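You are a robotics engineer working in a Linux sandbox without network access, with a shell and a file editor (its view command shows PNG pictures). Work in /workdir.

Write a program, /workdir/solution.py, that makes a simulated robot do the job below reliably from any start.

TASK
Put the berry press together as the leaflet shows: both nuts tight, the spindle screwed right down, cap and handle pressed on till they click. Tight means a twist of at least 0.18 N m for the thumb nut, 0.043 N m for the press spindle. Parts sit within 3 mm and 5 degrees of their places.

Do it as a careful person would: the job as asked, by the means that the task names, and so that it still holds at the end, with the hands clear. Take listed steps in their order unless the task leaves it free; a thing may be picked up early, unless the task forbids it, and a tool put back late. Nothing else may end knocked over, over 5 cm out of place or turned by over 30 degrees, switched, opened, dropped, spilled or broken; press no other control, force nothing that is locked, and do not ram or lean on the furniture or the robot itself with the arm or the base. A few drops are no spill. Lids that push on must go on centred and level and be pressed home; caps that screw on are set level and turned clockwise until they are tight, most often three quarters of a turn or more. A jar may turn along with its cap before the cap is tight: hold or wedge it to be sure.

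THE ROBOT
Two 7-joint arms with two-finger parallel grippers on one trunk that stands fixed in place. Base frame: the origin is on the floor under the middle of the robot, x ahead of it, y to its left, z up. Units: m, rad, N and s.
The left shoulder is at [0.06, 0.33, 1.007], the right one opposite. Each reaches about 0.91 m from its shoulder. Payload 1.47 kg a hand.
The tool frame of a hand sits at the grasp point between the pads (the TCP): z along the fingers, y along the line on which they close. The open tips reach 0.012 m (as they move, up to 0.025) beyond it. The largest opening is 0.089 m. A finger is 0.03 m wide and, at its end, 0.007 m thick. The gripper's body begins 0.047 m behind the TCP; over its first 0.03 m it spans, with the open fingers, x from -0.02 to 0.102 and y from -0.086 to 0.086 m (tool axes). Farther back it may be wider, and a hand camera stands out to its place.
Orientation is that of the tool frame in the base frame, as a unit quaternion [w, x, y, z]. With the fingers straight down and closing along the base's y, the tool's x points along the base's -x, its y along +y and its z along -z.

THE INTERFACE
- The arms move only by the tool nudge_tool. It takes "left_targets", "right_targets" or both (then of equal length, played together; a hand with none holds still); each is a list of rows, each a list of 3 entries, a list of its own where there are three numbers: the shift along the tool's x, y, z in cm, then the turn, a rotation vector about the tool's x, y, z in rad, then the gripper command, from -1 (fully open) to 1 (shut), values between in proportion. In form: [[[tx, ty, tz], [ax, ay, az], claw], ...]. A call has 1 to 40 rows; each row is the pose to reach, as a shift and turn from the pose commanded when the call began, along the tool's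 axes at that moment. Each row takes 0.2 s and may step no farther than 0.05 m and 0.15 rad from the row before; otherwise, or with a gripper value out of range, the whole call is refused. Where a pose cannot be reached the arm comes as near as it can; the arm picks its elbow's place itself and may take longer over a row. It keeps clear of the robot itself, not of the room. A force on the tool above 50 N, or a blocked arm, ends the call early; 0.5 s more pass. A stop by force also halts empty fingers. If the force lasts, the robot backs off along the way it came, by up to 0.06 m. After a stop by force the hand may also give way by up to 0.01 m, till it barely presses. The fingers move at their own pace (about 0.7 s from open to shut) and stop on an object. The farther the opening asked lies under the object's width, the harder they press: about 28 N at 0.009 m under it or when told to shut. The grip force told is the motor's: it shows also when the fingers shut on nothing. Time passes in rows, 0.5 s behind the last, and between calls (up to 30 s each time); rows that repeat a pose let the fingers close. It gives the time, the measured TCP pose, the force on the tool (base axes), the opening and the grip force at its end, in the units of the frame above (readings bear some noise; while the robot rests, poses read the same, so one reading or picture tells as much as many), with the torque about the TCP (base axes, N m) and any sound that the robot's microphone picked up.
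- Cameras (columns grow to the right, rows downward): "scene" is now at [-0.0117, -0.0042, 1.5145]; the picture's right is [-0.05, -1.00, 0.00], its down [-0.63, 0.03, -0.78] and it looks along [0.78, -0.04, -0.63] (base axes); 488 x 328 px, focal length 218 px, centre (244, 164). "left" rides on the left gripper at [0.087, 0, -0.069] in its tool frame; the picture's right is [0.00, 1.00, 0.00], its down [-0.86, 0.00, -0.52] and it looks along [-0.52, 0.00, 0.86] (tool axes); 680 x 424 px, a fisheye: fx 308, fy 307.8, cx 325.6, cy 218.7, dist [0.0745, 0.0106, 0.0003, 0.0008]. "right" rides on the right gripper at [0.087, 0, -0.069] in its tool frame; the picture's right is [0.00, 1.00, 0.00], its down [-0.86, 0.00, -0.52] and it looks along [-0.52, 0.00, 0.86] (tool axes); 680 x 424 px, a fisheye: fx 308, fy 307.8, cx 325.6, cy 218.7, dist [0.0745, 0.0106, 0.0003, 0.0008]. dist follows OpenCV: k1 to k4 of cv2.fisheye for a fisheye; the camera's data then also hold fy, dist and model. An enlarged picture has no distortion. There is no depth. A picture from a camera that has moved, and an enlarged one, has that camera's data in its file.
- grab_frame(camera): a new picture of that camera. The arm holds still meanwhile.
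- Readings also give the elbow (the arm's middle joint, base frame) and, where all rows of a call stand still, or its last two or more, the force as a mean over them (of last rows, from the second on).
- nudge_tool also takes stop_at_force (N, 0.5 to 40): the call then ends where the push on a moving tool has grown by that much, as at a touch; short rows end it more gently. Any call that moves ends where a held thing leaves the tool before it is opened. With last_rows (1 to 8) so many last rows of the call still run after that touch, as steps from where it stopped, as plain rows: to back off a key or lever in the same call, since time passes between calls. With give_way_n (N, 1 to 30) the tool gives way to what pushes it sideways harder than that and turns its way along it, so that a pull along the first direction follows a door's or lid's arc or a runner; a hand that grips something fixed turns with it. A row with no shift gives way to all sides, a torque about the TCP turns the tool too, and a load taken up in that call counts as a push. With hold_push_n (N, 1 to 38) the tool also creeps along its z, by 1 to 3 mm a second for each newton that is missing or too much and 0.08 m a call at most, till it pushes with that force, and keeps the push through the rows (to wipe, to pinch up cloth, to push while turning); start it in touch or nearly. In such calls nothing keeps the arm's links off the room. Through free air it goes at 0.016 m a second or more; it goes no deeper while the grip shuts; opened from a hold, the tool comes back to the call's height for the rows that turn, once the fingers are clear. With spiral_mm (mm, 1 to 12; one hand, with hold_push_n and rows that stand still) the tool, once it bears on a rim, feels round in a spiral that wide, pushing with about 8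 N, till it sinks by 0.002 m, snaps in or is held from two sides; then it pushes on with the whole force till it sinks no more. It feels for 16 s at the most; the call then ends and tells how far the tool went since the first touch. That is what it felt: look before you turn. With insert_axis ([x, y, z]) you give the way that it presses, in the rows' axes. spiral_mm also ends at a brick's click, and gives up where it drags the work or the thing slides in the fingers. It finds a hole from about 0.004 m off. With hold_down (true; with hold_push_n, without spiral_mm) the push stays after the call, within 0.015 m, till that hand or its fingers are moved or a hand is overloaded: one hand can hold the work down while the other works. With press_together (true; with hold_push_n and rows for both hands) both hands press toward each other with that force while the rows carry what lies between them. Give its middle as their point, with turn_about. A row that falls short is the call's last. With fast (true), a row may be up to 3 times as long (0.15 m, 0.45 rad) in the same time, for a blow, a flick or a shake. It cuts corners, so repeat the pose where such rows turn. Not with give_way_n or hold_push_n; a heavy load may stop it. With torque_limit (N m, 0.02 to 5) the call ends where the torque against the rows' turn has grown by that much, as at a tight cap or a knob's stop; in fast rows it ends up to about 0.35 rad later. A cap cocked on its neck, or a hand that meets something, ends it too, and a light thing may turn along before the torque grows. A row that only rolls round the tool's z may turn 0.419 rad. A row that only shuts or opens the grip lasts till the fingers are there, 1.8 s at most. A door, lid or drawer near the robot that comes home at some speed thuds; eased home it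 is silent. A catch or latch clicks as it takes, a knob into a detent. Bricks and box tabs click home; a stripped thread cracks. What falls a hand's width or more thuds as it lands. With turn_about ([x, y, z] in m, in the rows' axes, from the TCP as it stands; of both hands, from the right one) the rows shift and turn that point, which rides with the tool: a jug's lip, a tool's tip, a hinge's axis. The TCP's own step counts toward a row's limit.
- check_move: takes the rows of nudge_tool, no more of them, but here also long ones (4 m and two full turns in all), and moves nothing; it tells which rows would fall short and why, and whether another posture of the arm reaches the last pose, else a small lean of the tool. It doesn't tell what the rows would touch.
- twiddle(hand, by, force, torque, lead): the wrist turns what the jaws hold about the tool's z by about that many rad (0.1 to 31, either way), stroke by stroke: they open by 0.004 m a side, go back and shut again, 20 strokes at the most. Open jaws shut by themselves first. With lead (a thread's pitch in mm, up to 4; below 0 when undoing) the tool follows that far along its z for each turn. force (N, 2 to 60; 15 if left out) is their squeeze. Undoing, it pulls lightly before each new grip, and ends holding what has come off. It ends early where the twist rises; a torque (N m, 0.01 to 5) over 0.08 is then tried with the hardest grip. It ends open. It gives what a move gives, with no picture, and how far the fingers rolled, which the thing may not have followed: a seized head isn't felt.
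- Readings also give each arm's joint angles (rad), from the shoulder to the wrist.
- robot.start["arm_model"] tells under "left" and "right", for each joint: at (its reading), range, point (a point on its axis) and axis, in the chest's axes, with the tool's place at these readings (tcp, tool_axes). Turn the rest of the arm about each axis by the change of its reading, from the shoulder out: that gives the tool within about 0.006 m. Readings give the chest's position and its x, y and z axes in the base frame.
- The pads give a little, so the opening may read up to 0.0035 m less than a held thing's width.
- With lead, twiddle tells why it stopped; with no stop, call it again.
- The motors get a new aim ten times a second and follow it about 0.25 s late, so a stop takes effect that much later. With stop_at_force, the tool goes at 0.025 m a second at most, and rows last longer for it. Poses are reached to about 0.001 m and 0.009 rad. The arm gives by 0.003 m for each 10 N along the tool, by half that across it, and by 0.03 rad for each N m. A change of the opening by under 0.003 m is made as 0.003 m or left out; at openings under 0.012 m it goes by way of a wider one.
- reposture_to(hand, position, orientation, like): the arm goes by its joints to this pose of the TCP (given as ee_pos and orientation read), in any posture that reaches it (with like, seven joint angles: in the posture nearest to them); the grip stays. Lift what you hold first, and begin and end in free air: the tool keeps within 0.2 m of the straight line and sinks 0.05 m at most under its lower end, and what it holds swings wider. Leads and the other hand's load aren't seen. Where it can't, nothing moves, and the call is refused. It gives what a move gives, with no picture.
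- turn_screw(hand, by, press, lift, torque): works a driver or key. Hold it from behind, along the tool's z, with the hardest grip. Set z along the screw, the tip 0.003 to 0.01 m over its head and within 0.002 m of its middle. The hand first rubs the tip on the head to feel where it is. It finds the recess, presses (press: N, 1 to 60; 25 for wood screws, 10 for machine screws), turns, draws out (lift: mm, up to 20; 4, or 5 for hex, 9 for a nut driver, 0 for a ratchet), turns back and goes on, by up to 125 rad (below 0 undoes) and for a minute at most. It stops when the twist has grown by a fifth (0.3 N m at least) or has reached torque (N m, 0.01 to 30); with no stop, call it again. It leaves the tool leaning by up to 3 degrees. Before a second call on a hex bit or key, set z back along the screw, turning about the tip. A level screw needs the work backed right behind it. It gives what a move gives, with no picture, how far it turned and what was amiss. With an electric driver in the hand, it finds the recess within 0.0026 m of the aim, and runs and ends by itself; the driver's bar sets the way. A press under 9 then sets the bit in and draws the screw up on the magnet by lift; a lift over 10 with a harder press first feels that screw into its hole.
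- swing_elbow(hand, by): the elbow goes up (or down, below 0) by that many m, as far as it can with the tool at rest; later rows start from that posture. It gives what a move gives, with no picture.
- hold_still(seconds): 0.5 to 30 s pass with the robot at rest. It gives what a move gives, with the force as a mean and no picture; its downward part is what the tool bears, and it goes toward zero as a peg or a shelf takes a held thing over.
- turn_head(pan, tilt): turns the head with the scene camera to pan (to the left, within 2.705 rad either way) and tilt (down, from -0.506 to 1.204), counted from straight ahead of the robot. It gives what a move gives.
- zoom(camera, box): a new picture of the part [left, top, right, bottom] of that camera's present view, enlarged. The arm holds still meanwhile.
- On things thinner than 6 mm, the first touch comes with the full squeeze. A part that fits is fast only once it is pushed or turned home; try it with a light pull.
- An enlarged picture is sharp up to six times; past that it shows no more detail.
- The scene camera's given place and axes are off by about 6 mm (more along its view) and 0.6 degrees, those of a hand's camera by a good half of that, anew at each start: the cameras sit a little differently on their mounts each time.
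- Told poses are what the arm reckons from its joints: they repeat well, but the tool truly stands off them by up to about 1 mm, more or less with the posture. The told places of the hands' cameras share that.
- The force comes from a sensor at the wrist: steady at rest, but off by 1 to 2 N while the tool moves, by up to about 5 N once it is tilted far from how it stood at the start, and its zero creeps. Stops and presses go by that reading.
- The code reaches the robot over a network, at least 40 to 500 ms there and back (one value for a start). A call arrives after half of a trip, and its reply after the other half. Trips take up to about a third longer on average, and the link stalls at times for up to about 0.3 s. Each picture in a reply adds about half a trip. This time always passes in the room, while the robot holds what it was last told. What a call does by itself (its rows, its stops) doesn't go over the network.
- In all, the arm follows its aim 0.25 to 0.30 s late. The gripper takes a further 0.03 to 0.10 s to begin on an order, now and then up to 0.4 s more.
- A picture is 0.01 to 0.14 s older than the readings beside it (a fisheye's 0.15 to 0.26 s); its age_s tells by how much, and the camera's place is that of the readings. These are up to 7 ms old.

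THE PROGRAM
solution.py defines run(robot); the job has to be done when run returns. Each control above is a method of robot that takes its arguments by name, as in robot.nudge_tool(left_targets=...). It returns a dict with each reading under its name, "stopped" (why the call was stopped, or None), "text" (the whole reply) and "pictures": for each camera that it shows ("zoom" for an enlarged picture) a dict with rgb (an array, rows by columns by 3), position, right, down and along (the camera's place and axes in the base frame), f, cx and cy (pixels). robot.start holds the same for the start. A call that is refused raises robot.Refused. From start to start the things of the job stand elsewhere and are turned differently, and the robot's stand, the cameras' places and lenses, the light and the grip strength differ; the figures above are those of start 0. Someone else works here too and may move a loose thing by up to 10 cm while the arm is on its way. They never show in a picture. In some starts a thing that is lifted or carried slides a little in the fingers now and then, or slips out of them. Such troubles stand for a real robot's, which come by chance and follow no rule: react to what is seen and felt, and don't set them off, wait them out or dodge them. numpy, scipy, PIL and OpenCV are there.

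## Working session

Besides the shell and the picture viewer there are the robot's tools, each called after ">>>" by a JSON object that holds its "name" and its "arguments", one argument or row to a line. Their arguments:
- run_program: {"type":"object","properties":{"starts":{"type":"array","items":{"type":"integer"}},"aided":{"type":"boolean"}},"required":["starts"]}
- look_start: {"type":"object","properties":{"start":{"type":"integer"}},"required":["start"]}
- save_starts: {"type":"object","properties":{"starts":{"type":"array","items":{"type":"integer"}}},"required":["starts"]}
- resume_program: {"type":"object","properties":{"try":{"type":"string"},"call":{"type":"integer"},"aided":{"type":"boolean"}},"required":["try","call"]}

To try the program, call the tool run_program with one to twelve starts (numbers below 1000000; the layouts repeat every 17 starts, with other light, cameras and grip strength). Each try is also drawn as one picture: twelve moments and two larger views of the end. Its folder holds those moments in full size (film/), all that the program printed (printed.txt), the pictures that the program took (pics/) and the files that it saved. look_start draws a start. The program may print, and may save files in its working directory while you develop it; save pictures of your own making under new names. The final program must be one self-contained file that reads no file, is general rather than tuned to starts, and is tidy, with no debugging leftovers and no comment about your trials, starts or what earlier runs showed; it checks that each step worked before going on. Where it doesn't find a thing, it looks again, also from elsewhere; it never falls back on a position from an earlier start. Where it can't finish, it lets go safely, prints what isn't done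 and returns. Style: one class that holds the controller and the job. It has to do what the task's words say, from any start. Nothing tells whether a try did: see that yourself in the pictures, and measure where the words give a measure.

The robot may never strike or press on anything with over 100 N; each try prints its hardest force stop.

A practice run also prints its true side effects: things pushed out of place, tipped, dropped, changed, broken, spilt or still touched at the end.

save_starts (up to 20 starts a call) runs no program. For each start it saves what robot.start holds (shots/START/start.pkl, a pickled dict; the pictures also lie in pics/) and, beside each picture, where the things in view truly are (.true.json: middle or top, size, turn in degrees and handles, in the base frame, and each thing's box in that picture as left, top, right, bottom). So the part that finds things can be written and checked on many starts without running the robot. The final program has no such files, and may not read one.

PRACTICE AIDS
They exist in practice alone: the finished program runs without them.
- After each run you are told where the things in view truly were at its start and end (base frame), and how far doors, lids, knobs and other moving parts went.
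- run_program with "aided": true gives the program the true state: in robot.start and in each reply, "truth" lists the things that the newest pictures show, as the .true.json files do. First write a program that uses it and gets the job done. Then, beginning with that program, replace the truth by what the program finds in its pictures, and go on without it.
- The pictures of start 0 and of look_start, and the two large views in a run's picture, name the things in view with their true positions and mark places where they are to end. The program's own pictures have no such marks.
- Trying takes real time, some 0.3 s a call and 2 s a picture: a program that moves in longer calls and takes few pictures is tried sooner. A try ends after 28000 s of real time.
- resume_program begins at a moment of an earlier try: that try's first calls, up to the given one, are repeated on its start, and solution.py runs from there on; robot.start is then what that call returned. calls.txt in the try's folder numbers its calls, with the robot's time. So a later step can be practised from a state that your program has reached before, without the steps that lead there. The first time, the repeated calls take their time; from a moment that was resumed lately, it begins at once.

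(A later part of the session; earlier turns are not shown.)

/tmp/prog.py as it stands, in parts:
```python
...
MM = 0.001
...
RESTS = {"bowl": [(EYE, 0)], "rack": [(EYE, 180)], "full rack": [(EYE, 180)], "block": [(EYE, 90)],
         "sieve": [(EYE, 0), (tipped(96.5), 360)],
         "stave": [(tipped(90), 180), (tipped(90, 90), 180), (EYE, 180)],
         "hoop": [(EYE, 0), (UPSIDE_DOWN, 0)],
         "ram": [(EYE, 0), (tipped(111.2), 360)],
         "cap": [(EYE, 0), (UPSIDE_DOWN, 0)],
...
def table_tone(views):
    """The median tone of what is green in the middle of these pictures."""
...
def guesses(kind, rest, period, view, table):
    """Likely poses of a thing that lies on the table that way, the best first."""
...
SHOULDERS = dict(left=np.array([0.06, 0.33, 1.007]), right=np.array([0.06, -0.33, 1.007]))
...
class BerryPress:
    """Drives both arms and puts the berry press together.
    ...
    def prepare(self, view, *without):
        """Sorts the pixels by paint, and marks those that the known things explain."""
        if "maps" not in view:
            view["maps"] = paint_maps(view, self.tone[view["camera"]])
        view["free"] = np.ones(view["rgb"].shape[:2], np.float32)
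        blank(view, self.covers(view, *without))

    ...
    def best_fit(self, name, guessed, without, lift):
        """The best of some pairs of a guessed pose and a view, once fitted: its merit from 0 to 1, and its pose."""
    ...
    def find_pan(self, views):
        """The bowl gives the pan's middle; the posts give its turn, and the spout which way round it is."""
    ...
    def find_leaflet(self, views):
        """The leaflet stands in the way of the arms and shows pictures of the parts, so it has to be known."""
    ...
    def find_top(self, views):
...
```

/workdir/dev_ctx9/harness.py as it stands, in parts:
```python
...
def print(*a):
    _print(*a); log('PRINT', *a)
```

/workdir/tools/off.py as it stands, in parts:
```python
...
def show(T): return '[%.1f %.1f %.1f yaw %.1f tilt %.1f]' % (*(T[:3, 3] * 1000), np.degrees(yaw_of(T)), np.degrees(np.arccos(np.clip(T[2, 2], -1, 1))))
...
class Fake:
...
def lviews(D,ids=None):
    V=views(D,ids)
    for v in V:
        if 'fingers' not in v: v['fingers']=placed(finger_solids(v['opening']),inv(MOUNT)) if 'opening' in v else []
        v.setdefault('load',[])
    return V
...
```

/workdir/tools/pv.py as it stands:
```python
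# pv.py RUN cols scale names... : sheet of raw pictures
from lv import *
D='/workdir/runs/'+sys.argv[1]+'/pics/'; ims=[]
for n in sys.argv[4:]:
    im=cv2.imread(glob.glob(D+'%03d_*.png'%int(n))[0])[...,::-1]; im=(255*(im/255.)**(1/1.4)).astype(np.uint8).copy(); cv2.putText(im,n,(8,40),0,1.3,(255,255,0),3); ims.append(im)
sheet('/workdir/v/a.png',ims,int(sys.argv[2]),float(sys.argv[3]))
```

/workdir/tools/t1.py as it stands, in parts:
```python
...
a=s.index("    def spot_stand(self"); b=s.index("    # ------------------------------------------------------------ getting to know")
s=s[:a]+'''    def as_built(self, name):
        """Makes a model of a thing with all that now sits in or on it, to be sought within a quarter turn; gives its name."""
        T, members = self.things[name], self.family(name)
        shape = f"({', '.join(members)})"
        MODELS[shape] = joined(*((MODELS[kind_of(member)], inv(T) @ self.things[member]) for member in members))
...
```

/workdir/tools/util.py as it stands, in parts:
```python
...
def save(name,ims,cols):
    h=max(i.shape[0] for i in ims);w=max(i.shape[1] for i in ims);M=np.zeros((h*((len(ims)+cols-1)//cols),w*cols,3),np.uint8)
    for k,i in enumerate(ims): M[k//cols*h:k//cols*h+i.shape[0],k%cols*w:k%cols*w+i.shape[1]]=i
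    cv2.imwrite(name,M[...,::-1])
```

```bash
cd /workdir; grep -H "spot stand" runs/029*/log.txt runs/040*/log.txt runs/02[5-8]*/log.txt 2>/dev/null | cut -c1-110; sed -n 1,245p dev/p5_robot.py
```

```text
runs/040_start106/log.txt:    spot stand rack 0.65 [683.1 353.0 736.3 yaw 15.1 tilt 0.0]
runs/040_start106/log.txt:    spot stand block 0.78 [641.0 -170.9 735.3 yaw 90.6 tilt 0.0]
runs/040_start112/log.txt:    spot stand rack 0.33 [582.3 312.2 742.1 yaw 166.4 tilt 0.0]
runs/040_start112/log.txt:    spot stand block 0.74 [593.0 -120.6 741.7 yaw 90.5 tilt 0.0]
runs/040_start112/log.txt:    spot stand rack 0.73 [596.1 359.6 739.3 yaw 166.3 tilt 0.0]
runs/040_start113/log.txt:    spot stand rack 0.76 [711.3 286.1 745.5 yaw 178.1 tilt 0.0]
runs/040_start113/log.txt:    spot stand block 0.75 [647.0 -170.2 742.6 yaw 0.8 tilt 0.0]
runs/040_start114/log.txt:    spot stand rack 0.77 [728.1 258.5 733.4 yaw 154.1 tilt 0.0]
runs/040_start114/log.txt:    spot stand block 0.49 [740.4 -227.8 729.7 yaw 20.3 tilt 0.0]
runs/040_start115/log.txt:    spot stand rack 0.75 [705.2 316.7 739.7 yaw 171.0 tilt 0.0]
runs/040_start115/log.txt:    spot stand block 0.75 [636.4 -168.2 739.2 yaw 0.3 tilt 0.0]
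runs/040_start116/log.txt:    spot stand rack 0.73 [731.8 293.7 731.6 yaw 175.2 tilt 0.0]
runs/040_start116/log.txt:    spot stand block 0.79 [695.1 -170.8 733.9 yaw 89.3 tilt 0.0]
runs/040_start117/log.txt:    spot stand rack 0.74 [674.8 272.5 736.7 yaw 156.3 tilt 0.0]
runs/040_start117/log.txt:    spot stand block 0.75 [596.7 -218.0 736.5 yaw -0.1 tilt 0.0]
runs/040_start118/log.txt:    spot stand rack 0.74 [653.5 231.9 740.6 yaw 173.9 tilt 0.0]
runs/040_start118/log.txt:    spot stand block 0.75 [596.1 -216.0 738.0 yaw 89.8 tilt 0.0]
runs/040_start119/log.txt:    spot stand rack 0.81 [707.6 362.6 740.1 yaw 6.6 tilt 0.0]
runs/040_start119/log.txt:    spot stand block 0.79 [645.7 -121.6 741.1 yaw 89.9 tilt 0.0]
runs/040_start120/log.txt:    spot stand rack 0.76 [689.9 252.7 732.9 yaw 17.7 tilt 0.0]
runs/040_start120/log.txt:    spot stand block 0.66 [531.8 -221.4 746.9 yaw 19.2 tilt 0.0]
runs/040_start121/log.txt:    spot stand rack 0.68 [683.2 333.4 743.6 yaw 169.3 tilt 0.0]
runs/040_start121/log.txt:    spot stand block 0.75 [594.7 -169.9 741.8 yaw 91.1 tilt 0.0]
runs/040_start121/log.txt:    spot stand pan 0.64 [556.5 69.4 740.7 yaw -86.2 tilt 0.0]
runs/040_start122/log.txt:    spot stand rack 0.73 [656.2 351.9 735.4 yaw -2.0 tilt 0.0]
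runs/040_start122/log.txt:    spot stand block 0.76 [595.7 -116.5 735.6 yaw 90.7 tilt 0.0]
runs/025_start68/log.txt:    spot stand rack 0.77 [701.1 360.5 730.5 yaw 5.8 tilt 0.0]
runs/025_start68/log.txt:    spot stand block 0.82 [649.8 -120.5 733.8 yaw 90.6 tilt 0.0]
runs/025_start69/log.txt:    spot stand rack 0.70 [689.6 254.6 732.5 yaw 18.0 tilt 0.0]
runs/025_start69/log.txt:    spot stand block 0.71 [530.0 -225.5 735.1 yaw 18.6 tilt 0.0]
runs/025_start70/log.txt:    spot stand rack 0.73 [680.8 336.4 741.6 yaw 169.5 tilt 0.0]
runs/025_start70/log.txt:    spot stand block 0.73 [597.5 -170.5 739.7 yaw 1.0 tilt 0.0]
runs/025_start71/log.txt:    spot stand rack 0.76 [658.6 348.2 747.3 yaw -2.3 tilt 0.0]
runs/025_start71/log.txt:    spot stand block 0.75 [595.2 -120.2 744.8 yaw 90.2 tilt 0.0]
runs/025_start72/log.txt:    spot stand rack 0.78 [684.2 343.6 734.6 yaw 15.0 tilt 0.0]
runs/025_start72/log.txt:    spot stand block 0.78 [646.9 -171.9 734.6 yaw 0.4 tilt 0.0]
runs/025_start73/log.txt:    spot stand rack 0.76 [731.0 271.4 734.1 yaw 21.8 tilt 0.0]
runs/025_start73/log.txt:    spot stand block 0.77 [644.9 -215.8 734.7 yaw 90.3 tilt 0.0]
runs/025_start74/log.txt:    spot stand rack 0.70 [651.4 275.9 733.7 yaw 13.8 tilt 0.0]
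runs/025_start74/log.txt:    spot stand block 0.85 [593.7 -223.7 742.0 yaw 89.8 tilt 0.0]
runs/025_start75/log.txt:    spot stand rack 0.71 [633.4 200.0 736.5 yaw 2.5 tilt 0.0]
runs/025_start75/log.txt:    spot stand block 0.69 [594.0 -268.9 736.6 yaw 0.2 tilt 0.0]
runs/027_start76/log.txt:    spot stand rack 0.78 [667.5 204.7 737.0 yaw -1.4 tilt 0.0]
runs/027_start76/log.txt:    spot stand block 0.76 [655.4 -259.5 744.1 yaw 11.6 tilt 0.0]
runs/027_start77/log.txt:    spot stand rack 0.82 [630.6 347.8 729.2 yaw -7.2 tilt 0.0]
runs/027_start77/log.txt:    spot stand block 0.65 [592.7 -85.9 733.7 yaw 10.5 tilt 0.0]
runs/027_start78/log.txt:    spot stand rack 0.65 [589.8 365.8 741.7 yaw 166.5 tilt 0.0]
runs/027_start78/log.txt:    spot stand block 0.75 [596.3 -118.6 740.9 yaw 90.9 tilt 0.0]
runs/027_start79/log.txt:    spot stand rack 0.72 [707.7 279.1 737.6 yaw 177.8 tilt 0.0]
runs/027_start79/log.txt:    spot stand block 0.78 [642.8 -172.3 735.8 yaw 89.7 tilt 0.0]
runs/027_start80/log.txt:    spot stand rack 0.72 [727.5 257.6 744.2 yaw 153.8 tilt 0.0]
runs/027_start80/log.txt:    spot stand block 0.50 [733.9 -223.6 737.6 yaw 20.8 tilt 0.0]
runs/027_start81/log.txt:    spot stand rack 0.69 [704.5 318.5 738.6 yaw 171.9 tilt 0.0]
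runs/027_start81/log.txt:    spot stand block 0.79 [642.6 -168.5 738.2 yaw -0.4 tilt 0.0]
runs/027_start82/log.txt:    spot stand rack 0.73 [737.2 289.1 737.5 yaw 175.1 tilt 0.0]
runs/027_start82/log.txt:    spot stand block 0.79 [694.6 -169.1 738.2 yaw -0.4 tilt 0.0]
runs/027_start83/log.txt:    spot stand rack 0.71 [682.5 268.0 741.4 yaw 156.6 tilt 0.0]
runs/027_start83/log.txt:    spot stand block 0.76 [595.2 -218.0 734.8 yaw 90.4 tilt 0.0]
runs/027_start84/log.txt:    spot stand rack 0.74 [646.2 231.6 738.7 yaw 173.9 tilt 0.0]
runs/027_start84/log.txt:    spot stand block 0.76 [592.6 -219.1 738.3 yaw 90.3 tilt 0.0]
runs/027_start85/log.txt:    spot stand rack 0.79 [705.5 364.0 742.7 yaw 6.3 tilt 0.0]
runs/027_start85/log.txt:    spot stand block 0.74 [645.4 -124.4 741.5 yaw -0.0 tilt 0.0]
runs/027_start88/log.txt:    spot stand rack 0.75 [659.6 349.5 742.1 yaw -2.3 tilt 0.0]
runs/027_start88/log.txt:    spot stand block 0.73 [597.1 -120.8 740.7 yaw 90.4 tilt 0.0]
runs/027_start91/log.txt:    spot stand rack 0.67 [652.2 274.7 738.3 yaw 14.2 tilt 0.0]
runs/027_start91/log.txt:    spot stand block 0.86 [589.5 -211.4 738.5 yaw 90.0 tilt 0.0]


class BerryPress:
    """Drives both arms and puts the berry press together.

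    A step that goes wrong raises RuntimeError; the part is then looked for and the step is tried again."""

    def __init__(self, robot):
        self.robot = robot
        self.reading = dict(robot.start)
        self.lens = {hand: {key: robot.start["pictures"][hand][key] for key in ("f", "cx", "cy", "dist")}
                     for hand in SHOULDERS}
        self.gap = {hand: WIDEST for hand in SHOULDERS}
        self.mount = {hand: MOUNT for hand in SHOULDERS}
        self.hand = None        # the hand at work; the other one is parked
        self.load = None        # the part in that hand, and its pose in the tool's frame
        self.span = 0.0         # the opening at which it was gripped
        self.tone = {}          # the table's colour in each camera
        self.table = None       # the height of the table's top
        self.top = None         # its outline
        self.things = {}        # the poses of all that stands on it
        self.hosts = {}         # for a thing that sits in or on another one, that one's name
        self.lost = {}          # the things that have to be looked for, and where they were last
        self.doubts = {}        # how often in a row a thing was not recognised where it should be
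        self.awkward = []       # poses in which a part could not be gripped as needed
        self.sounds = []        # what has been heard

    # ------------------------------------------------------------ moving

    def call(self, control, **arguments):
        reply = getattr(self.robot, control)(**arguments)
        self.reading.update(reply)
        self.sounds.append(reply.get("heard") or "")
        return reply

    def tool(self):
        w, x, y, z = self.reading[self.hand + "_orientation"]
        return pose(self.reading[self.hand + "_ee_pos"], Rotation.from_quat([x, y, z, w]).as_rotvec())

    def force(self):
        return np.array(self.reading[self.hand + "_ft_force"])

    def opening(self):
        return self.reading[self.hand + "_opening"]

    def joints(self):
        return np.array(self.reading[self.hand + "_joint angles"])

    def roll(self):
        """How far the wrist is rolled from its middle, counterclockwise as seen from above."""
        return self.joints()[6] * (1 if self.hand == "left" else -1)

    def route(self, ways, step, turn_step=0.14, dwell=1):
        """The tool's poses on straight lines from where it is through the given poses."""
        here, poses = coordinates(self.hand, self.tool(), self.roll()), []
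        for way in ways:
            there = coordinates(self.hand, way)
            change = there - here
            count = int(max(norm(change[:3]) / step, (abs(change[3]) + norm(change[4:])) / turn_step)) + 1
            poses += [upright(c[:3], c[3], c[4:]) for c in np.linspace(here, there, count + 1)[1:]] + [way] * dwell
            here = there
        return poses

    def rows(self, poses):
        claw = float(np.clip(1 - 2 * self.gap[self.hand] / WIDEST, -1, 1))
        rows, turn = [], np.zeros(3)
        for step in inv(self.tool()) @ np.array(poses):
            short = turn_of(step)
            turn = min(short, short - 2 * np.pi * unit(short), key=lambda option: norm(option - turn))
            rows.append([(step[:3, 3] * 100).tolist(), turn.tolist(), claw])
        return {self.hand + "_targets": rows}

    def play(self, poses, **options):
        """Runs the poses as rows; gives the reason why they ended early, or None."""
        for first in range(0, len(poses), 40):
            reply = self.call("nudge_tool", **self.rows(poses[first:first + 40]), **options)
            stopped = reply["stopped"] or ("the pose is out of reach" if "out of reach" in reply["text"] else None)
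            if self.load and ("left the tool" in (stopped or "") or self.opening() < self.span / 2):
                name, self.load = self.load[0], None
                self.lost[name] = self.tool()[:3, 3]
                raise RuntimeError(f"the {name} slipped out of the fingers")
            if stopped:
                return stopped
        return None

    def move(self, *ways, step=0.045):
        stopped = self.play(self.route(ways, step))
        if stopped:
            raise RuntimeError(stopped)

    def feel(self, goal, force, step=0.004):
        """Moves toward the goal until something is touched; gives whether it was."""
        stopped = self.play(self.route([goal], step, dwell=0), stop_at_force=force) or ""
        if stopped and "as was asked" not in stopped and "out of reach" not in stopped:
            raise RuntimeError(stopped)
        return "as was asked" in stopped

    def set_fingers(self, gap):
        self.gap[self.hand] = min(gap, WIDEST)
        self.play([self.tool()] * 2)

    def use(self, hand):
        """Goes on with this hand. The one at work is parked first if it is the other, or wound round its shoulder."""
        if self.hand and (self.hand != hand or not self.load and np.abs(self.joints()[[0, 2]]).max() > 1.3):
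            self.park()
        self.hand = hand

    def park(self):
        """Takes the hand to its side of the table, and the arm back to an easy posture."""
        hand = self.hand
        T = upright(SHOULDERS[hand] * [1, 1.4, 1] + [0.36, 0, 0.09], 0.0)
        stopped = self.play(self.route(self.clear_way(T), 0.045))
        if stopped and self.tool()[2, 3] < 1.0:
            raise RuntimeError(stopped)
        if not self.load and (stopped or np.abs(self.joints() - EASY_POSTURE).max() > 0.7):
            self.call("reposture_to", hand=hand, position=T[:3, 3].tolist(), orientation=[0, 1, 0, 0], like=EASY_POSTURE)

    # ------------------------------------------------------------ keeping clear

    def cloud(self, *without):
        """Points on all the things that stand about, but for those named; the lowest first."""
        points = np.vstack([np.zeros((0, 3))] + [apply(T, surface(kind_of(name))[:, :3])
                                                 for name, T in self.things.items() if name not in without])
        return points[np.argsort(points[:, 2])]

    def carried(self):
        """The solids of the part in the hand, in the tool's frame."""
        return placed(MODELS[kind_of(self.load[0])]["solids"], self.load[1]) if self.load else []

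    def clearance(self, hand, T, opening, cloud, carried=()):
        """The least room between the hand at T (with the solids that it carries) and the cloud or the table."""
        room = np.inf
        for solid in placed([*finger_solids(opening), *HAND_BODY, *carried], T) + [forearm_solid(hand, T)]:
            bottom = lowest(solid)
            near = cloud[bisect.bisect(cloud[:, 2], bottom - 0.03):]
            near = near[(near - solid["T"][:3, 3]) ** 2 @ np.ones(3) < (norm(solid["half"]) + 0.03) ** 2]
            room = min(room, bottom - (self.table or 0) + 2 * MM, distance(near, [solid]).min() if len(near) else room)
        return room

    def spare_room(self, goal):
        """A function that tells, for a pose on the way to the goal, how much more room there is than is needed."""
        hand, start, cloud, carried = self.hand, self.tool(), self.cloud(), self.carried()
        opening = self.opening() if self.load else max(self.opening(), self.gap[hand])
        ends = [(T, max(self.clearance(hand, T, opening, cloud, carried), 0) - 1.5 * MM) for T in (start, goal)]

        def spare(T):
            needs = [room + 0.25 * norm((T - end)[:2, 3]) + 0.03 * norm(turn_of(inv(end) @ T)) for end, room in ends]
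            return self.clearance(hand, T, opening, cloud, carried) - min(0.025, *needs)

        return spare

    def clear_way(self, goal):
        """The corners of the lowest way to the goal that is clear."""
        start, spare, best = self.tool(), self.spare_room(goal), (-np.inf, None)
        for height in np.arange(min(start[2, 3], goal[2, 3]), max(1.17, start[2, 3] + 0.01), 0.035):
            ways = [drawn_in(self.hand, moved(T, UP * (height - T[2, 3]))) for T in (start, goal) if height > T[2, 3] + MM]
            least = np.inf
            for T in self.route(ways + [goal], 0.02, 0.2, dwell=0):
                least = min(least, spare(T))
                if least <= best[0]:
                    break
            else:
                best = least, ways + [goal]
            if best[0] >= 0:
                break
        return best[1]

    def travel(self, goal):
        """Goes to the goal by a clear way; a load is carried low for as long as there is room."""
        climb = (goal - self.tool())[2, 3]
        if self.load and climb > 0.05:
            spare, level = self.spare_room(goal), self.route([moved(goal, -UP * climb)], 0.02, 0.2, dwell=0)
            low = list(itertools.takewhile(lambda T: spare(T) >= 0, level))
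            if len(low) > 6:
                self.move(low[-4])
        self.move(*self.clear_way(goal))

    # ------------------------------------------------------------ looking

    def picture(self, box):
        """An enlarged picture from the working hand's camera."""
        hand = self.hand
        shot = self.call("zoom", camera=hand, box=[int(round(edge)) for edge in box])["pictures"]["zoom"]
        axes = Rotation.from_matrix(np.array([shot["right"], shot["down"], shot["along"]]).T)
        tool, rgb = pose(self.tool()[:3, 3], axes.as_rotvec()) @ inv(pose(turn=turn_of(MOUNT))), np.asarray(shot["rgb"])
        return dict(camera=hand, rgb=rgb, soft=cv2.GaussianBlur(rgb.astype(np.float32), (0, 0), 0.8), f=shot["f"],
                    centre=np.array([shot["cx"], shot["cy"]]) - 0.5, tool=tool, T=tool @ self.mount[hand],
                    fingers=placed(finger_solids(self.opening()), inv(self.mount[hand])),
                    load=placed(self.carried(), inv(self.mount[hand])))

    def look_at(self, points, margin=0.01):
        """An enlarged picture from the working hand that takes in the points."""
        seen, lens = apply(inv(self.tool() @ self.mount[self.hand]), points), self.lens[self.hand]
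        angle = np.arctan2(np.hypot(seen[:, 0], seen[:, 1]), seen[:, 2])[:, None]
        bent = angle * (1 + sum(k * angle ** (2 * n + 2) for n, k in enumerate(lens["dist"])))
        pixels = np.clip(unit(seen[:, :2]) * bent * lens["f"] + [lens["cx"], lens["cy"]], (70, 0), (590, 424))
        middle, size = (pixels.max(0) + pixels.min(0)) / 2, np.ptp(pixels, axis=0).max() / 2
        size = max(size + margin * lens["f"] / np.linalg.norm(seen, axis=1).mean(), 60)
        half = np.minimum(size, np.minimum(middle, (680, 424) - middle).clip(20))
        return self.picture(np.clip([*(middle - half), *(middle + half)], 0, [680, 424, 680, 424]))

    def points_of(self, name):
        return apply(self.things[name], surface(kind_of(name))[:200, :3])

    def covers(self, view, *without):
        """The solids that may hide something in a view, in its camera's frame."""
        solids = view["fingers"] + view["load"]
        for name, T in self.things.items():
            seen_as = inv(view["T"]) @ T
            if name not in without:
                solids += [solid for solid in placed(MODELS[kind_of(name)]["solids"], seen_as) if in_sight(view, solid)]
        return solids

    def prepare(self, view, *without):
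        """Sorts the pixels by paint, and marks those that the known things explain."""
        if "maps" not in view:
            view["maps"] = paint_maps(view, self.tone[view["camera"]])
        view["free"] = np.ones(view["rgb"].shape[:2], np.float32)
        blank(view, self.covers(view, *without))

    def fit(self, name, T, views, reach, lift=1.5 * MM, tilt=1e-4, spin=0.1, without=(), padding=0):
        """The pose near T at which the thing's edges fit the views, and how much of its outline was found."""
        covers = {id(view): self.covers(view, name, *without) for view in views}
        x, support = align(MODELS[kind_of(name)], views, lambda x, view: inv(view["T"]) @ moved(T, x[:3], x[3:]),
                           [reach, reach, lift, tilt, tilt, spin], reach, lambda view: covers[id(view)], padding)
        return moved(T, x[:3], x[3:]), support

    def family(self, name):
        """A thing and all that sits in or on it."""
        return [name] + [member for part, host in self.hosts.items() if host == name for member in self.family(part)]

    def note(self, name, T):
        """Takes a thing's new pose; what sits in or on it goes along."""
        change = T @ inv(self.things.setdefault(name, T))
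        self.things.update({member: change @ self.things[member] for member in self.family(name)})

    def forget(self, name):
        self.hosts.pop(name, None)
        return self.things.pop(name, None)

    def vacant(self, name, host, seats):
        """The poses of those seats that no other part of the kind has taken."""
        others = [T for other, T in self.things.items() if other != name and kind_of(other) == kind_of(name)]
        poses = [self.things[host] @ seat for seat in seats] if host in self.things else []
        return [T for T in poses if all(norm((T - other)[:3, 3]) > 0.025 for other in others)]
```

```bash
cd /workdir; cat dev/p3_find.py; cat tools/det.py
```

```text
# ---------------------------------------------------------------- finding things by their colours

def skin(solids, spacing):
    """Points on the outer faces of solids: position, normal and the number of the solid."""
    def steps(half):
        return np.linspace(-half, half, int(np.ceil(2 * half / spacing)) + 1)

    def circle(radius, z, outward, upward):
        out = np.array([heading(a) for a in np.linspace(0, 2 * np.pi, int(6.3 * radius / spacing) + 4, endpoint=False)])
        return np.hstack([out * radius + UP * z, out * outward + UP * upward])

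    found = []
    for number, solid in enumerate(solids):
        half, faces = solid["half"], []
        if "radius" in solid:
            outer, inner = solid["radius"], solid["bore"]
            faces += [circle(outer, z, 1, 0) for z in steps(half[2])]
            faces += [circle((outer + inner) / 2 + r, side * half[2], 0, side)
                      for r in steps((outer - inner) / 2) for side in (1, -1)]
        else:
            for axis, side in itertools.product(range(3), (1, -1)):
                ticks = [[side * half[k]] if k == axis else steps(half[k]) for k in range(3)]
                grid = np.array(list(itertools.product(*ticks)))
                faces.append(np.hstack([grid, np.tile(side * EYE[axis, :3], (len(grid), 1))]))
        faces = np.vstack(faces)
        found.append(np.c_[apply(solid["T"], faces[:, :3]), faces[:, 3:] @ solid["T"][:3, :3].T, np.full(len(faces), number)])
    found = np.vstack(found)
    return found[distance(found[:, :3] + 0.5 * MM * found[:, 3:6], solids) > 0.2 * MM]


def lowest(solid):
    down, half = np.abs(solid["T"][2, :3]), solid["half"]
    return solid["T"][2, 3] - (np.hypot(*down[:2]) * half[0] + down[2] * half[2] if "radius" in solid else down @ half)


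def resting(kind, T, height):
    """T raised or lowered until the thing touches a level top at that height."""
    solids = MODELS[kind].get("bulk", MODELS[kind]["solids"])
    return moved(T, UP * (height - min(lowest(solid) for solid in placed(solids, T))))


@functools.cache
def surface(kind):
    solids = MODELS[kind]["solids"]
    size = max(norm(solid["T"][:3, 3]) + norm(solid["half"]) for solid in solids)
    points = skin(solids, float(np.clip(size / 25, 2.5 * MM, 10 * MM)))
    return points[np.random.default_rng(0).permutation(len(points))]


# Ranges of the three tones, each counted from the table's.
GREY = 0.34
PAINTS = dict(table=((-0.15, 0.12), (-0.3, 0.3), (-1.5, 9)), red=((0.68, 9), (0.4, 9), (-9, 9)),
              walnut=((0.26, 0.62), (0.32, 1.0), (-3, -0.2)), oak=((0.04, 0.32), (0.2, 1.3), (-1.8, 9)),
              brass=((-1.2, -0.08), (0.45, 9), (-1.5, 9)), steel=((0.12, 0.56), (-0.35, 0.21), (-1.1, 9)),
              black=((0.11, 0.56), (-0.35, 0.25), (-9, -0.5)), paper=((0.2, 0.52), (-0.2, 0.32), (-0.45, 9)))


def tones(view):
    """Each pixel's lack of green, its warmth and its brightness, on log scales."""
    red, green, blue = np.moveaxis(np.log(view["soft"] + 8), -1, 0)
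    return np.stack([red + blue - 2 * green, red - blue, green], -1)


def table_tone(views):
    """The median tone of what is green in the middle of these pictures."""
    every = np.vstack([tones(view)[200:560:4, ::4].reshape(-1, 3) for view in views])
    green = (every[:, 0] < -0.25) & (every[:, 0] + every[:, 1] < 0.06) & (every[:, 2] > 3.8)
    if not green.any():
        raise RuntimeError("the table was not seen")
    return np.median(every[green], axis=0)


def paint_maps(view, table):
    """How well each pixel fits each paint, from 0 to 1; the sheen that greys the table in places is taken out."""
    tone = tones(view) - table
    bare = (np.abs(tone[..., :2]) < [0.08, 0.15]).all(-1)
    if bare.mean() > 0.1:
        tone[..., 2] -= np.median(tone[bare, 2])
    green = ((np.abs(tone - [0.06, 0, 0]) < [0.17, 0.3, 0.8]).all(-1) + 1e-3).astype(np.float32)
    greyed = tone[..., 0].clip(-0.1, 0.23) * green
    sheen = np.divide(*(cv2.GaussianBlur(image, (0, 0), 0.08 * view["f"]) for image in (greyed, green)))
    tone[..., 0] -= sheen * np.clip((GREY - tone[..., 0]) / (GREY - sheen), 0, 1)
    maps = {}
    for paint, ranges in PAINTS.items():
        low, high = np.array(ranges, np.float32).T
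        maps[paint] = np.clip(0.5 + np.minimum(tone - low, high - tone) / [0.08, 0.1, 0.3], 0, 1).min(-1).astype(np.float32)
    return maps


def in_sight(view, solid):
    centre, size = solid["T"][:3, 3], norm(solid["half"])
    if centre[2] < size + 0.01:
        return centre[2] > -size and norm(centre) < 3 * size + 0.05
    half = np.array(view["rgb"].shape[1::-1]) / 2
    return (np.abs(project(view, centre) - half) < half + 2 * size * view["f"] / (centre[2] - size)).all()


def blank(view, solids):
    """Marks the pixels that solids (in the camera's frame) explain."""
    for solid in solids:
        if "radius" in solid:
            corners = [heading(a) * solid["radius"] + UP * z * solid["half"][2]
                       for a in np.arange(16) * np.pi / 8 for z in (1, -1)]
        else:
            corners = np.array(list(itertools.product((1, -1), repeat=3))) * solid["half"]
        corners = apply(solid["T"], corners)
        if corners[:, 2].max() > 0.03:
            hull = cv2.convexHull(np.clip(project(view, corners), -2e4, 2e4).astype(np.int32))
            cv2.fillConvexPoly(view["free"], hull, 0)
            cv2.polylines(view["free"], [hull], True, 0, 4)


@functools.cache
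def template(kind, eye):
    """What the eye (in the thing's frame) sees: points on the thing, their paints, and points just beside it."""
    solids, points, eye = MODELS[kind]["solids"], surface(kind)[:1200], np.array(eye)
    paints = np.array([solid["paint"] or "" for solid in solids])[points[:, 6].astype(int)]
    facing = (points[:, 3:6] * unit(eye - points[:, :3])).sum(1)
    front = np.flatnonzero((facing > 0.4) & (paints != ""))[:150]
    front = front[~hidden(points[front, :3], eye, solids)]
    beside = points[:, :3] + 5 * MM * unit(points[:, 3:6] - 0.9 * facing[:, None] * unit(eye - points[:, :3]))
    beside = beside[~hidden(2 * beside - eye, eye, solids, -2.5 * MM)][:70]
    return points[front, :3] - 0.7 * MM * points[front, 3:6], paints[front], beside


def likeness(kind, view, T, shifts=np.zeros((1, 3))):
    """How well the colours fit the thing at T plus each shift, from 0 to 1."""
    seen_as = inv(view["T"]) @ T
    inside, paints, beside = template(kind, tuple(np.round(inv(seen_as)[:3, 3] / 0.06) * 0.06))
    if not len(inside) or not len(beside):
        return np.zeros(len(shifts))

    def read(points, image):
        where = project(view, apply(seen_as, points)[None] + (shifts @ view["T"][:3, :3])[:, None]).astype(np.float32)
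        free = cv2.remap(view["free"], where, None, cv2.INTER_NEAREST)
        return (cv2.remap(image, where, None, cv2.INTER_LINEAR) * free + 0.4 * (1 - free)).mean(1)

    names, counts = np.unique(paints, return_counts=True)
    weights = np.sqrt(counts) / np.sqrt(counts).sum()
    body = sum(weight * read(inside[paints == name], view["maps"][name]) for name, weight in zip(names, weights))
    other = sum(weight * read(beside, view["maps"][name]) for name, weight in zip(names, weights))
    return body * (0.7 * (1 - other) + 0.3 * read(beside, view["maps"]["table"]))


def guesses(kind, rest, period, view, table):
    """Likely poses of a thing that lies on the table that way, the best first."""
    rest = resting(kind, rest, table)
    points = apply(rest, surface(kind)[:, :3])
    middle = (points.max(0) + points.min(0)) / 2
    rest, size = moved(rest, -middle * [1, 1, 0]), np.linalg.norm((points - middle)[:, :2], axis=1).max()
    step = max(2.5 * MM, size / 12)
    spots = np.mgrid[0.25:1.15:step, -0.85:0.85:step].reshape(2, -1).T
    seen = apply(inv(view["T"]), np.c_[spots, np.full(len(spots), middle[2])])
    pixels = project(view, seen).astype(int)
    keep = (pixels >= 0).all(1) & (pixels < view["free"].shape[::-1]).all(1)
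    if not keep.any():
        return []
    spots, pixels, window = spots[keep], pixels[keep], int(2 * size * view["f"] / np.median(seen[keep, 2])) + 1

    def share(image, width):
        return cv2.blur(image, (width, width))[pixels[:, 1], pixels[:, 0]]

    keep = share(np.maximum(view["maps"]["table"], 1 - view["free"]), 2 * window) > 0.25
    painted = [(view["maps"][paint] > 0.7) * view["free"] for paint in {s["paint"] for s in MODELS[kind]["solids"]} - {None}]
    for image in painted:
        keep &= share(image, window) > 0.004
    spots = spots[keep & (share(np.max(painted, axis=0), window // 3 + 1 if kind != "hoop" else window) > 0.08)]
    tile = max(2 * size, 0.08)
    cells, found = np.round(spots / tile) * tile, []
    for cell in np.unique(cells, axis=0):
        shifts = np.pad(spots[(cells == cell).all(1)] - cell, ((0, 0), (0, 1)))
        for yaw in np.radians(np.linspace(0, period, int(np.radians(period) * size / (2 * step)) + 1, endpoint=False)):
            T = flat(*cell, 0, yaw) @ rest
            scores = likeness(kind, view, T, shifts)
            found.append((scores.max(), moved(T, shifts[scores.argmax()])))
    return sorted(found, key=lambda guess: -guess[0])


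# ---------------------------------------------------------------- finding a part that may lie anyhow

COARSE = 3  # pixels to a cell of the maps below


def rays(view, cells):
    """The directions through some cells (column, row) of a view, in the camera's frame, to a depth of 1."""
    return np.pad(((cells + 0.5) * COARSE - 0.5 - view["centre"]) / view["f"], ((0, 0), (0, 1)), constant_values=1)


def weigh(view, solids, paints, inside_top):
    """Maps how deep the known solids lie in a view, and how much each cell speaks for a new thing of each paint."""
    height, width = np.array(view["rgb"].shape[:2]) // COARSE
    maps = {paint: cv2.resize(image[:height * COARSE, :width * COARSE], (width, height), interpolation=cv2.INTER_AREA)
            for paint, image in view["maps"].items()}
    ways = rays(view, np.mgrid[:height, :width][::-1].reshape(2, -1).T)
    depth, expected = np.ones(len(ways)), np.full(len(ways), None)
    for solid in solids:
        centre = solid["T"][:3, 3]
        near = np.flatnonzero(centre @ centre - (ways @ centre) ** 2 / (ways ** 2).sum(1) < norm(solid["half"]) ** 2)
        reached = entry(np.zeros((len(near), 3)), ways[near], solid, 0)
        nearer = reached < depth[near]
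        depth[near[nearer]], expected[near[nearer]] = reached[nearer], solid["paint"]
    telling = (inside_top(apply(view["T"], ways * depth[:, None])) > 0.005) & (depth > 0.15) & (expected != "paper")
    telling = ndimage.binary_erosion(telling.reshape(height, width), iterations=2)
    view["depth"], expected = depth.reshape(height, width), expected.reshape(height, width)
    usual = np.max([maps[paint] * ndimage.binary_dilation(expected == paint, iterations=2) for paint in maps], axis=0)
    against = 0.6 * np.maximum(usual, maps["red"])
    view["evidence"] = telling * np.array([maps[paint] * (1 - usual) - (1 - maps[paint]) * against for paint in paints])


def paints_of(kind):
    return sorted({solid["paint"] for solid in MODELS[kind]["solids"]})


def votes(view, seen, layers):
    """The evidence at points that are given in the camera's frame; none where a known solid hides them."""
    cells = np.clip((project(view, seen) + 0.5) // COARSE, 0, np.array(view["depth"].shape[::-1]) - 1).astype(int)
    shown = seen[..., 2] < view["depth"][cells[..., 1], cells[..., 0]] + 2 * MM
    return view["evidence"][layers, cells[..., 1], cells[..., 0]] * shown


def layers_of(kind, points):
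    return np.array([paints_of(kind).index(solid["paint"]) for solid in MODELS[kind]["solids"]])[points[:, 6].astype(int)]


def evidence(kind, views, turns, places, count=80):
    """How much the weighed views speak for the part in each of some poses; 1 where all of it shows as something new."""
    points, total = surface(kind)[:count], 0
    for view in views:
        axes = (view["T"][:3, :3].T @ turns).swapaxes(1, 2)
        seen = (points[:, :3] - MM * points[:, 3:6]) @ axes + apply(inv(view["T"]), places)[:, None]
        facing = np.maximum(-(points[:, 3:6] @ axes * unit(seen)).sum(-1), 0)
        total = total + 4 * (votes(view, seen, layers_of(kind, points)) * facing).mean(1)
    return total / len(views)


def seeds(kind, views, rng, count=12000):
    """Random poses (turns and places) that put a point of the part where the views agree on something new."""
    def drawn(weights, number):
        return rng.choice(len(weights), number, p=weights / weights.sum())

    spots = []
    for view in views:
        rows, columns = np.divmod(drawn(view["evidence"].max(0).clip(1e-3).ravel() ** 2, 3 * count), view["depth"].shape[1])
        depths = view["depth"][rows, columns] - 0.18 * rng.random(len(rows)) ** 2
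        spots.append(apply(view["T"], rays(view, np.c_[columns, rows]) * depths[:, None]))
    spots = np.vstack(spots)
    points = rng.choice(surface(kind), len(spots))
    agreed = sum(votes(view, apply(inv(view["T"]), spots), layers_of(kind, points)) for view in views)
    chosen = drawn(agreed.clip(1e-3) ** 4, count)
    rests = np.array([rest[:3, :3] for rest, _ in RESTS[kind]])
    level = Rotation.from_rotvec(UP * rng.uniform(0, 2 * np.pi, (count, 1))).as_matrix() @ rng.choice(rests, count)
    turns = np.where(rng.random((count, 1, 1)) < 0.5, level, Rotation.from_quat(rng.normal(size=(count, 4))).as_matrix())
    return turns, spots[chosen] - (turns @ points[chosen, :3, None])[..., 0]


def hunt(kind, views, rng):
    """Likely poses of a part, the best first: many random ones climb toward the evidence, and the poorer drop out."""
    points, (turns, places) = surface(kind)[:, :3], seeds(kind, views, rng)
    middle, size = points.mean(0), np.linalg.norm(points - points.mean(0), axis=1).max()
    scores = evidence(kind, views, turns, places)
    for number, share in zip(np.geomspace(1200, 100, 40).astype(int), np.geomspace(0.4, 0.03, 40)):
        keep = np.argsort(-scores)[:number]
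        turns, places, scores = turns[keep], places[keep], scores[keep]
        for _ in range(2400 // (number + 400)):
            reach = share * rng.random((number, 1))
            tried = Rotation.from_rotvec(1.6 * reach * rng.normal(size=(number, 3))).as_matrix() @ turns
            shifted = places + (turns - tried) @ middle + 0.6 * size * reach * rng.normal(size=(number, 3))
            rated = evidence(kind, views, tried, shifted)
            better = rated > scores
            turns[better], places[better], scores[better] = tried[better], shifted[better], rated[better]
    found = []
    for index in np.argsort(-scores):
        T = pose(places[index], Rotation.from_matrix(turns[index]).as_rotvec())
        apart = (distance(apply(inv(other) @ T, points[:60]), MODELS[kind]["solids"]).clip(0).mean() for other in found)
        if all(gap > 0.04 * size for gap in apart):
            found.append(T)
    return found


def turned_about_middle(kind, T, turn):
    out, middle = moved(T, turn=turn), surface(kind)[:, :3].mean(0)
    return moved(out, apply(T, middle) - apply(out, middle))


def jolted(kind, T, rng):
    """A pose near T, or T turned far about one of its own axes."""
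    turn = rng.normal(size=3) * rng.choice([0.05, 0.15, 0.4])
    if rng.random() < 0.4:
        turn = T[:3, rng.integers(3)] * rng.choice([np.pi, rng.normal()])
    return moved(turned_about_middle(kind, T, turn), rng.normal(size=3) * 1.5 * MM)


def settled(kind, T, rest, table):
    """The pose near T in which a part lies on the table that way."""
    turns = [swing(option[:3, :3] @ rest[2, :3], UP) for option in turned(T, SYMMETRY[kind], 2)]
    index = np.argmin([norm(turn) for turn in turns])
    return resting(kind, turned_about_middle(kind, turned(T, SYMMETRY[kind], 2)[index], turns[index]), table)
from off import *
for r in sys.argv[1:]:
    s=int(r.split('start')[1]); V=lviews(r,[1,2,3,4] if '011' in r else [0,1,2,3]); tr=truth(s); b=BerryPress(Fake(s)); b.hand='right'; t=time.time()
    if '011' in r: V=[V[1],V[0],V[3],V[2]]
    b.tone={h:table_tone([v for v in V if v['camera']==h]) for h in SHOULDERS}
    S=BerryPress.search; M={}
    def search(name,*a,**k):
        r=S(b,name,*a,**k); M[name]=r[0]; return r
    b.search=search
    b.find_pan(V); b.find_top(V); b.find_leaflet(V[1::2]); b.find_things(V)
    out=[]
    for n,T in b.things.items():
        e=[(norm(U[:2,3]-T[:2,3]),np.degrees(wrap(yaw_of(U)-yaw_of(T)))) for k,U in tr if k==kind_of(n)]
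        if e and (min(e)[0]>0.013 or n=='pan' and abs(min(e)[1])>3): out.append('BAD %s %.0f %.0f'%(n,min(e)[0]*1000,min(e)[1]))
    print(s,len(b.things),'z %.3f'%b.table,'bowl %.2f'%M['bowl'],'min %.2f'%min(M.values()),out,end='; ',flush=True)
    pickle.dump(dict(things=b.things,top=b.top,table=b.table,hosts=b.hosts),open(f'/workdir/v/world{s%17}.pkl','wb'))
```

```bash
cd /workdir; sed -n '245,/def spot_stand/p' dev/p5_robot.py; tools/py tools/pv.py 040_start112 2 1 0 1
```

```text
        return [T for T in poses if all(norm((T - other)[:3, 3]) > 0.025 for other in others)]

    def best_fit(self, name, guessed, without, lift):
        """The best of some pairs of a guessed pose and a view, once fitted: its merit from 0 to 1, and its pose."""
        kind, best = kind_of(name), (0.0, None)
        reach = max(4 * MM, 0.09 * np.abs(surface(kind)[:, :2]).max())
        for T, view in guessed:
            for _ in range(2):
                T, support = self.fit(name, T, [view], reach, lift, without=without)
            best = max(best, (support * likeness(kind, view, T)[0], T), key=lambda guess: guess[0])
        return best

    def search(self, name, views, table, without=()):
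        """The best place for the thing, standing as usual, that one of the views shows: its merit and its pose."""
        found, lift = [], 0.012 if not self.table else 2 * MM if self.mount[self.hand] is MOUNT else 0.3 * MM
        for view in views:
            self.prepare(view, name, *without)
            found += [(*guess, view) for guess in guesses(kind_of(name), *RESTS[kind_of(name)][0], view, table)[:3]]
        found.sort(key=lambda guess: -guess[0])
        return self.best_fit(name, [guess[1:] for guess in found[:8]], without, lift)

    def spot(self, name, views, least):
        """Searches the views for a loose part that stands as usual, on the table or in its stand; notes it if it is found."""
        merit, T = self.search(name, views, self.table)
        host, seats, _ = STANDS.get(kind_of(name), (None, [], 0))
        for view in views if host else ():
            self.prepare(view, name, host)
        standing, seat = self.best_fit(name, itertools.product(self.vacant(name, host, seats), views), (), 2 * MM)
        log('    spot', name, '%.2f %.2f' % (merit, standing), T is not None and show(T))
        if 1.4 * standing > max(merit, least):
            self.things[name], self.hosts[name] = seat, host
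        elif merit > least:
            self.things[name] = T

    def as_built(self, name):
        """Makes a model of a thing with all that now sits in or on it, to be sought within a quarter turn; gives its name."""
        T, members = self.things[name], self.family(name)
        shape = f"({', '.join(members)})"
        MODELS[shape] = joined(*((MODELS[kind_of(member)], inv(T) @ self.things[member]) for member in members))
        RESTS[shape] = [(flat(yaw=yaw_of(T) - np.pi / 2), 180)]
        return shape

    def spot_stand(self, name, views):Traceback (most recent call last):
  File "/workdir/tools/pv.py", line 5, in <module>
    im=cv2.imread(glob.glob(D+'%03d_*.png'%int(n))[0])[...,::-1]; im=(255*(im/255.)**(1/1.4)).astype(np.uint8).copy(); cv2.putText(im,n,(8,40),0,1.3,(255,255,0),3); ims.append(im)
                  ~~~~~~~~~~~~~~~~~~~~~~~~~~~~~~~~^^^
IndexError: list index out of range
```

```bash
cd /workdir; ls runs/040_start112/pics | head; cat tools/pv.py; cat > /tmp/a.py <<'E'
from off import *
r='040_start112'
V=lviews(r,[0,1,2,3]); b=BerryPress(Fake(112)); b.hand='right'
b.tone={h:table_tone([v for v in V if v['camera']==h]) for h in SHOULDERS}
b.find_pan(V); b.find_top(V); b.find_leaflet(V[1::2])
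for i,view in enumerate(V):
    b.prepare(view,'full rack')
    for g in guesses('full rack',*RESTS['full rack'][0],view,b.table)[:6]:
        m,T=b.best_fit('full rack',[(g[1],view)],(),2*MM)
        print(i,'%.2f'%g[0],show(g[1]),'%.2f'%m,show(T))
ims=[np.hstack([v['rgb'],(255*np.dstack([v['maps']['walnut'],v['maps']['oak'],v['maps']['table']*0.5])).astype(np.uint8)]) for v in V[:2]]
Image.fromarray(np.vstack(ims)).save('/workdir/v/a.png')
E
tools/py /tmp/a.py
```

```text
000_left.json
000_left.png
000_right.json
000_right.png
000_scene.json
000_scene.png
006_zoom.json
006_zoom.png
008_zoom.json
008_zoom.png
# pv.py RUN cols scale names... : sheet of raw pictures
from lv import *
D='/workdir/runs/'+sys.argv[1]+'/pics/'; ims=[]
for n in sys.argv[4:]:
    im=cv2.imread(glob.glob(D+'%03d_*.png'%int(n))[0])[...,::-1]; im=(255*(im/255.)**(1/1.4)).astype(np.uint8).copy(); cv2.putText(im,n,(8,40),0,1.3,(255,255,0),3); ims.append(im)
sheet('/workdir/v/a.png',ims,int(sys.argv[2]),float(sys.argv[3]))Traceback (most recent call last):
  File "/tmp/a.py", line 3, in <module>
    V=lviews(r,[0,1,2,3]); b=BerryPress(Fake(112)); b.hand='right'
  File "/workdir/tools/off.py", line 24, in lviews
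    V=views(D,ids)
  File "/workdir/tools/lv.py", line 4, in views
    V=[];f=open(D+'/views.pkl','rb')
           ~~~~^^^^^^^^^^^^^^^^^^^^^
FileNotFoundError: [Errno 2] No such file or directory: '040_start112/views.pkl'
```

```bash
cd /workdir; sed -i "s#^r='040_start112'#r='/workdir/runs/040_start112'#" /tmp/a.py; tools/py /tmp/a.py
```

```text
0 0.53 [586.4 327.4 741.8 yaw 161.1 tilt 0.0] 0.28 [586.0 328.9 741.8 yaw 166.4 tilt 0.0]
0 0.49 [586.4 347.2 741.8 yaw 170.5 tilt 0.0] 0.26 [589.6 344.3 742.1 yaw 166.4 tilt 0.0]
0 0.48 [596.3 376.9 741.8 yaw 170.5 tilt 0.0] 0.32 [598.2 379.6 742.0 yaw 166.4 tilt 0.0]
0 0.48 [596.3 376.9 741.8 yaw 161.1 tilt 0.0] 0.32 [598.2 379.5 741.9 yaw 166.4 tilt 0.0]
0 0.45 [576.5 337.3 741.8 yaw 0.0 tilt 0.0] 0.09 [581.5 338.7 740.7 yaw -4.0 tilt 0.0]
0 0.41 [596.3 416.5 741.8 yaw 0.0 tilt 0.0] 0.13 [603.2 418.0 742.1 yaw -3.8 tilt 0.0]
1 0.47 [586.4 317.6 741.8 yaw 170.5 tilt 0.0] 0.33 [582.3 312.2 742.1 yaw 166.4 tilt 0.0]
1 0.44 [586.4 327.4 741.8 yaw 161.1 tilt 0.0] 0.30 [586.9 328.6 743.9 yaw 166.3 tilt 0.0]
1 0.44 [586.4 367.0 741.8 yaw 0.0 tilt 0.0] 0.15 [589.8 364.5 741.7 yaw -5.2 tilt 0.0]
1 0.43 [596.3 367.0 741.8 yaw 161.1 tilt 0.0] 0.56 [594.5 362.4 742.7 yaw 166.4 tilt 0.0]
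1 0.43 [616.1 357.1 741.8 yaw 151.6 tilt 0.0] 0.14 [607.4 362.0 741.8 yaw 158.4 tilt 0.0]
1 0.40 [586.4 357.1 741.8 yaw 161.1 tilt 0.0] 0.56 [594.5 362.4 742.7 yaw 166.4 tilt 0.0]
2 0.25 [596.3 -137.6 741.8 yaw 170.5 tilt 0.0] 0.04 [596.1 -144.1 741.7 yaw 171.4 tilt 0.0]
2 0.24 [596.3 -127.7 741.8 yaw 161.1 tilt 0.0] 0.03 [593.1 -124.5 741.4 yaw 167.1 tilt 0.0]
2 0.23 [546.8 -68.3 741.8 yaw 28.4 tilt 0.0] 0.06 [551.8 -65.4 742.2 yaw 23.9 tilt 0.0]
2 0.23 [596.3 -127.7 741.8 yaw 151.6 tilt 0.0] 0.03 [597.1 -122.5 741.4 yaw 150.6 tilt 0.0]
2 0.22 [358.8 -385.0 741.8 yaw 161.1 tilt 0.0] 0.02 [356.9 -385.6 741.4 yaw 164.7 tilt 0.0]
2 0.22 [606.2 -127.7 741.8 yaw 142.1 tilt 0.0] 0.03 [601.2 -123.3 742.0 yaw 145.7 tilt 0.0]
3 0.27 [388.5 -295.9 741.8 yaw 75.8 tilt 0.0] 0.04 [385.0 -289.6 740.4 yaw 74.9 tilt 0.0]
3 0.27 [388.5 -295.9 741.8 yaw 94.7 tilt 0.0] 0.07 [389.0 -295.9 741.2 yaw 93.2 tilt 0.0]
3 0.27 [378.6 -305.8 741.8 yaw 85.3 tilt 0.0] 0.08 [370.6 -301.1 741.9 yaw 85.5 tilt 0.0]
3 0.26 [348.9 -305.8 741.8 yaw 66.3 tilt 0.0] 0.06 [352.6 -301.5 741.5 yaw 67.3 tilt 0.0]
3 0.26 [378.6 -305.8 741.8 yaw 104.2 tilt 0.0] 0.09 [371.2 -304.2 741.8 yaw 100.9 tilt 0.0]
3 0.26 [348.9 -305.8 741.8 yaw 56.8 tilt 0.0] 0.04 [347.7 -307.4 741.9 yaw 55.9 tilt 0.0]Traceback (most recent call last):
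  File "/tmp/a.py", line 12, in <module>
    Image.fromarray(np.vstack(ims)).save('/workdir/v/a.png')
    ^^^^^
NameError: name 'Image' is not defined. Did you mean: 'ndimage'?
```

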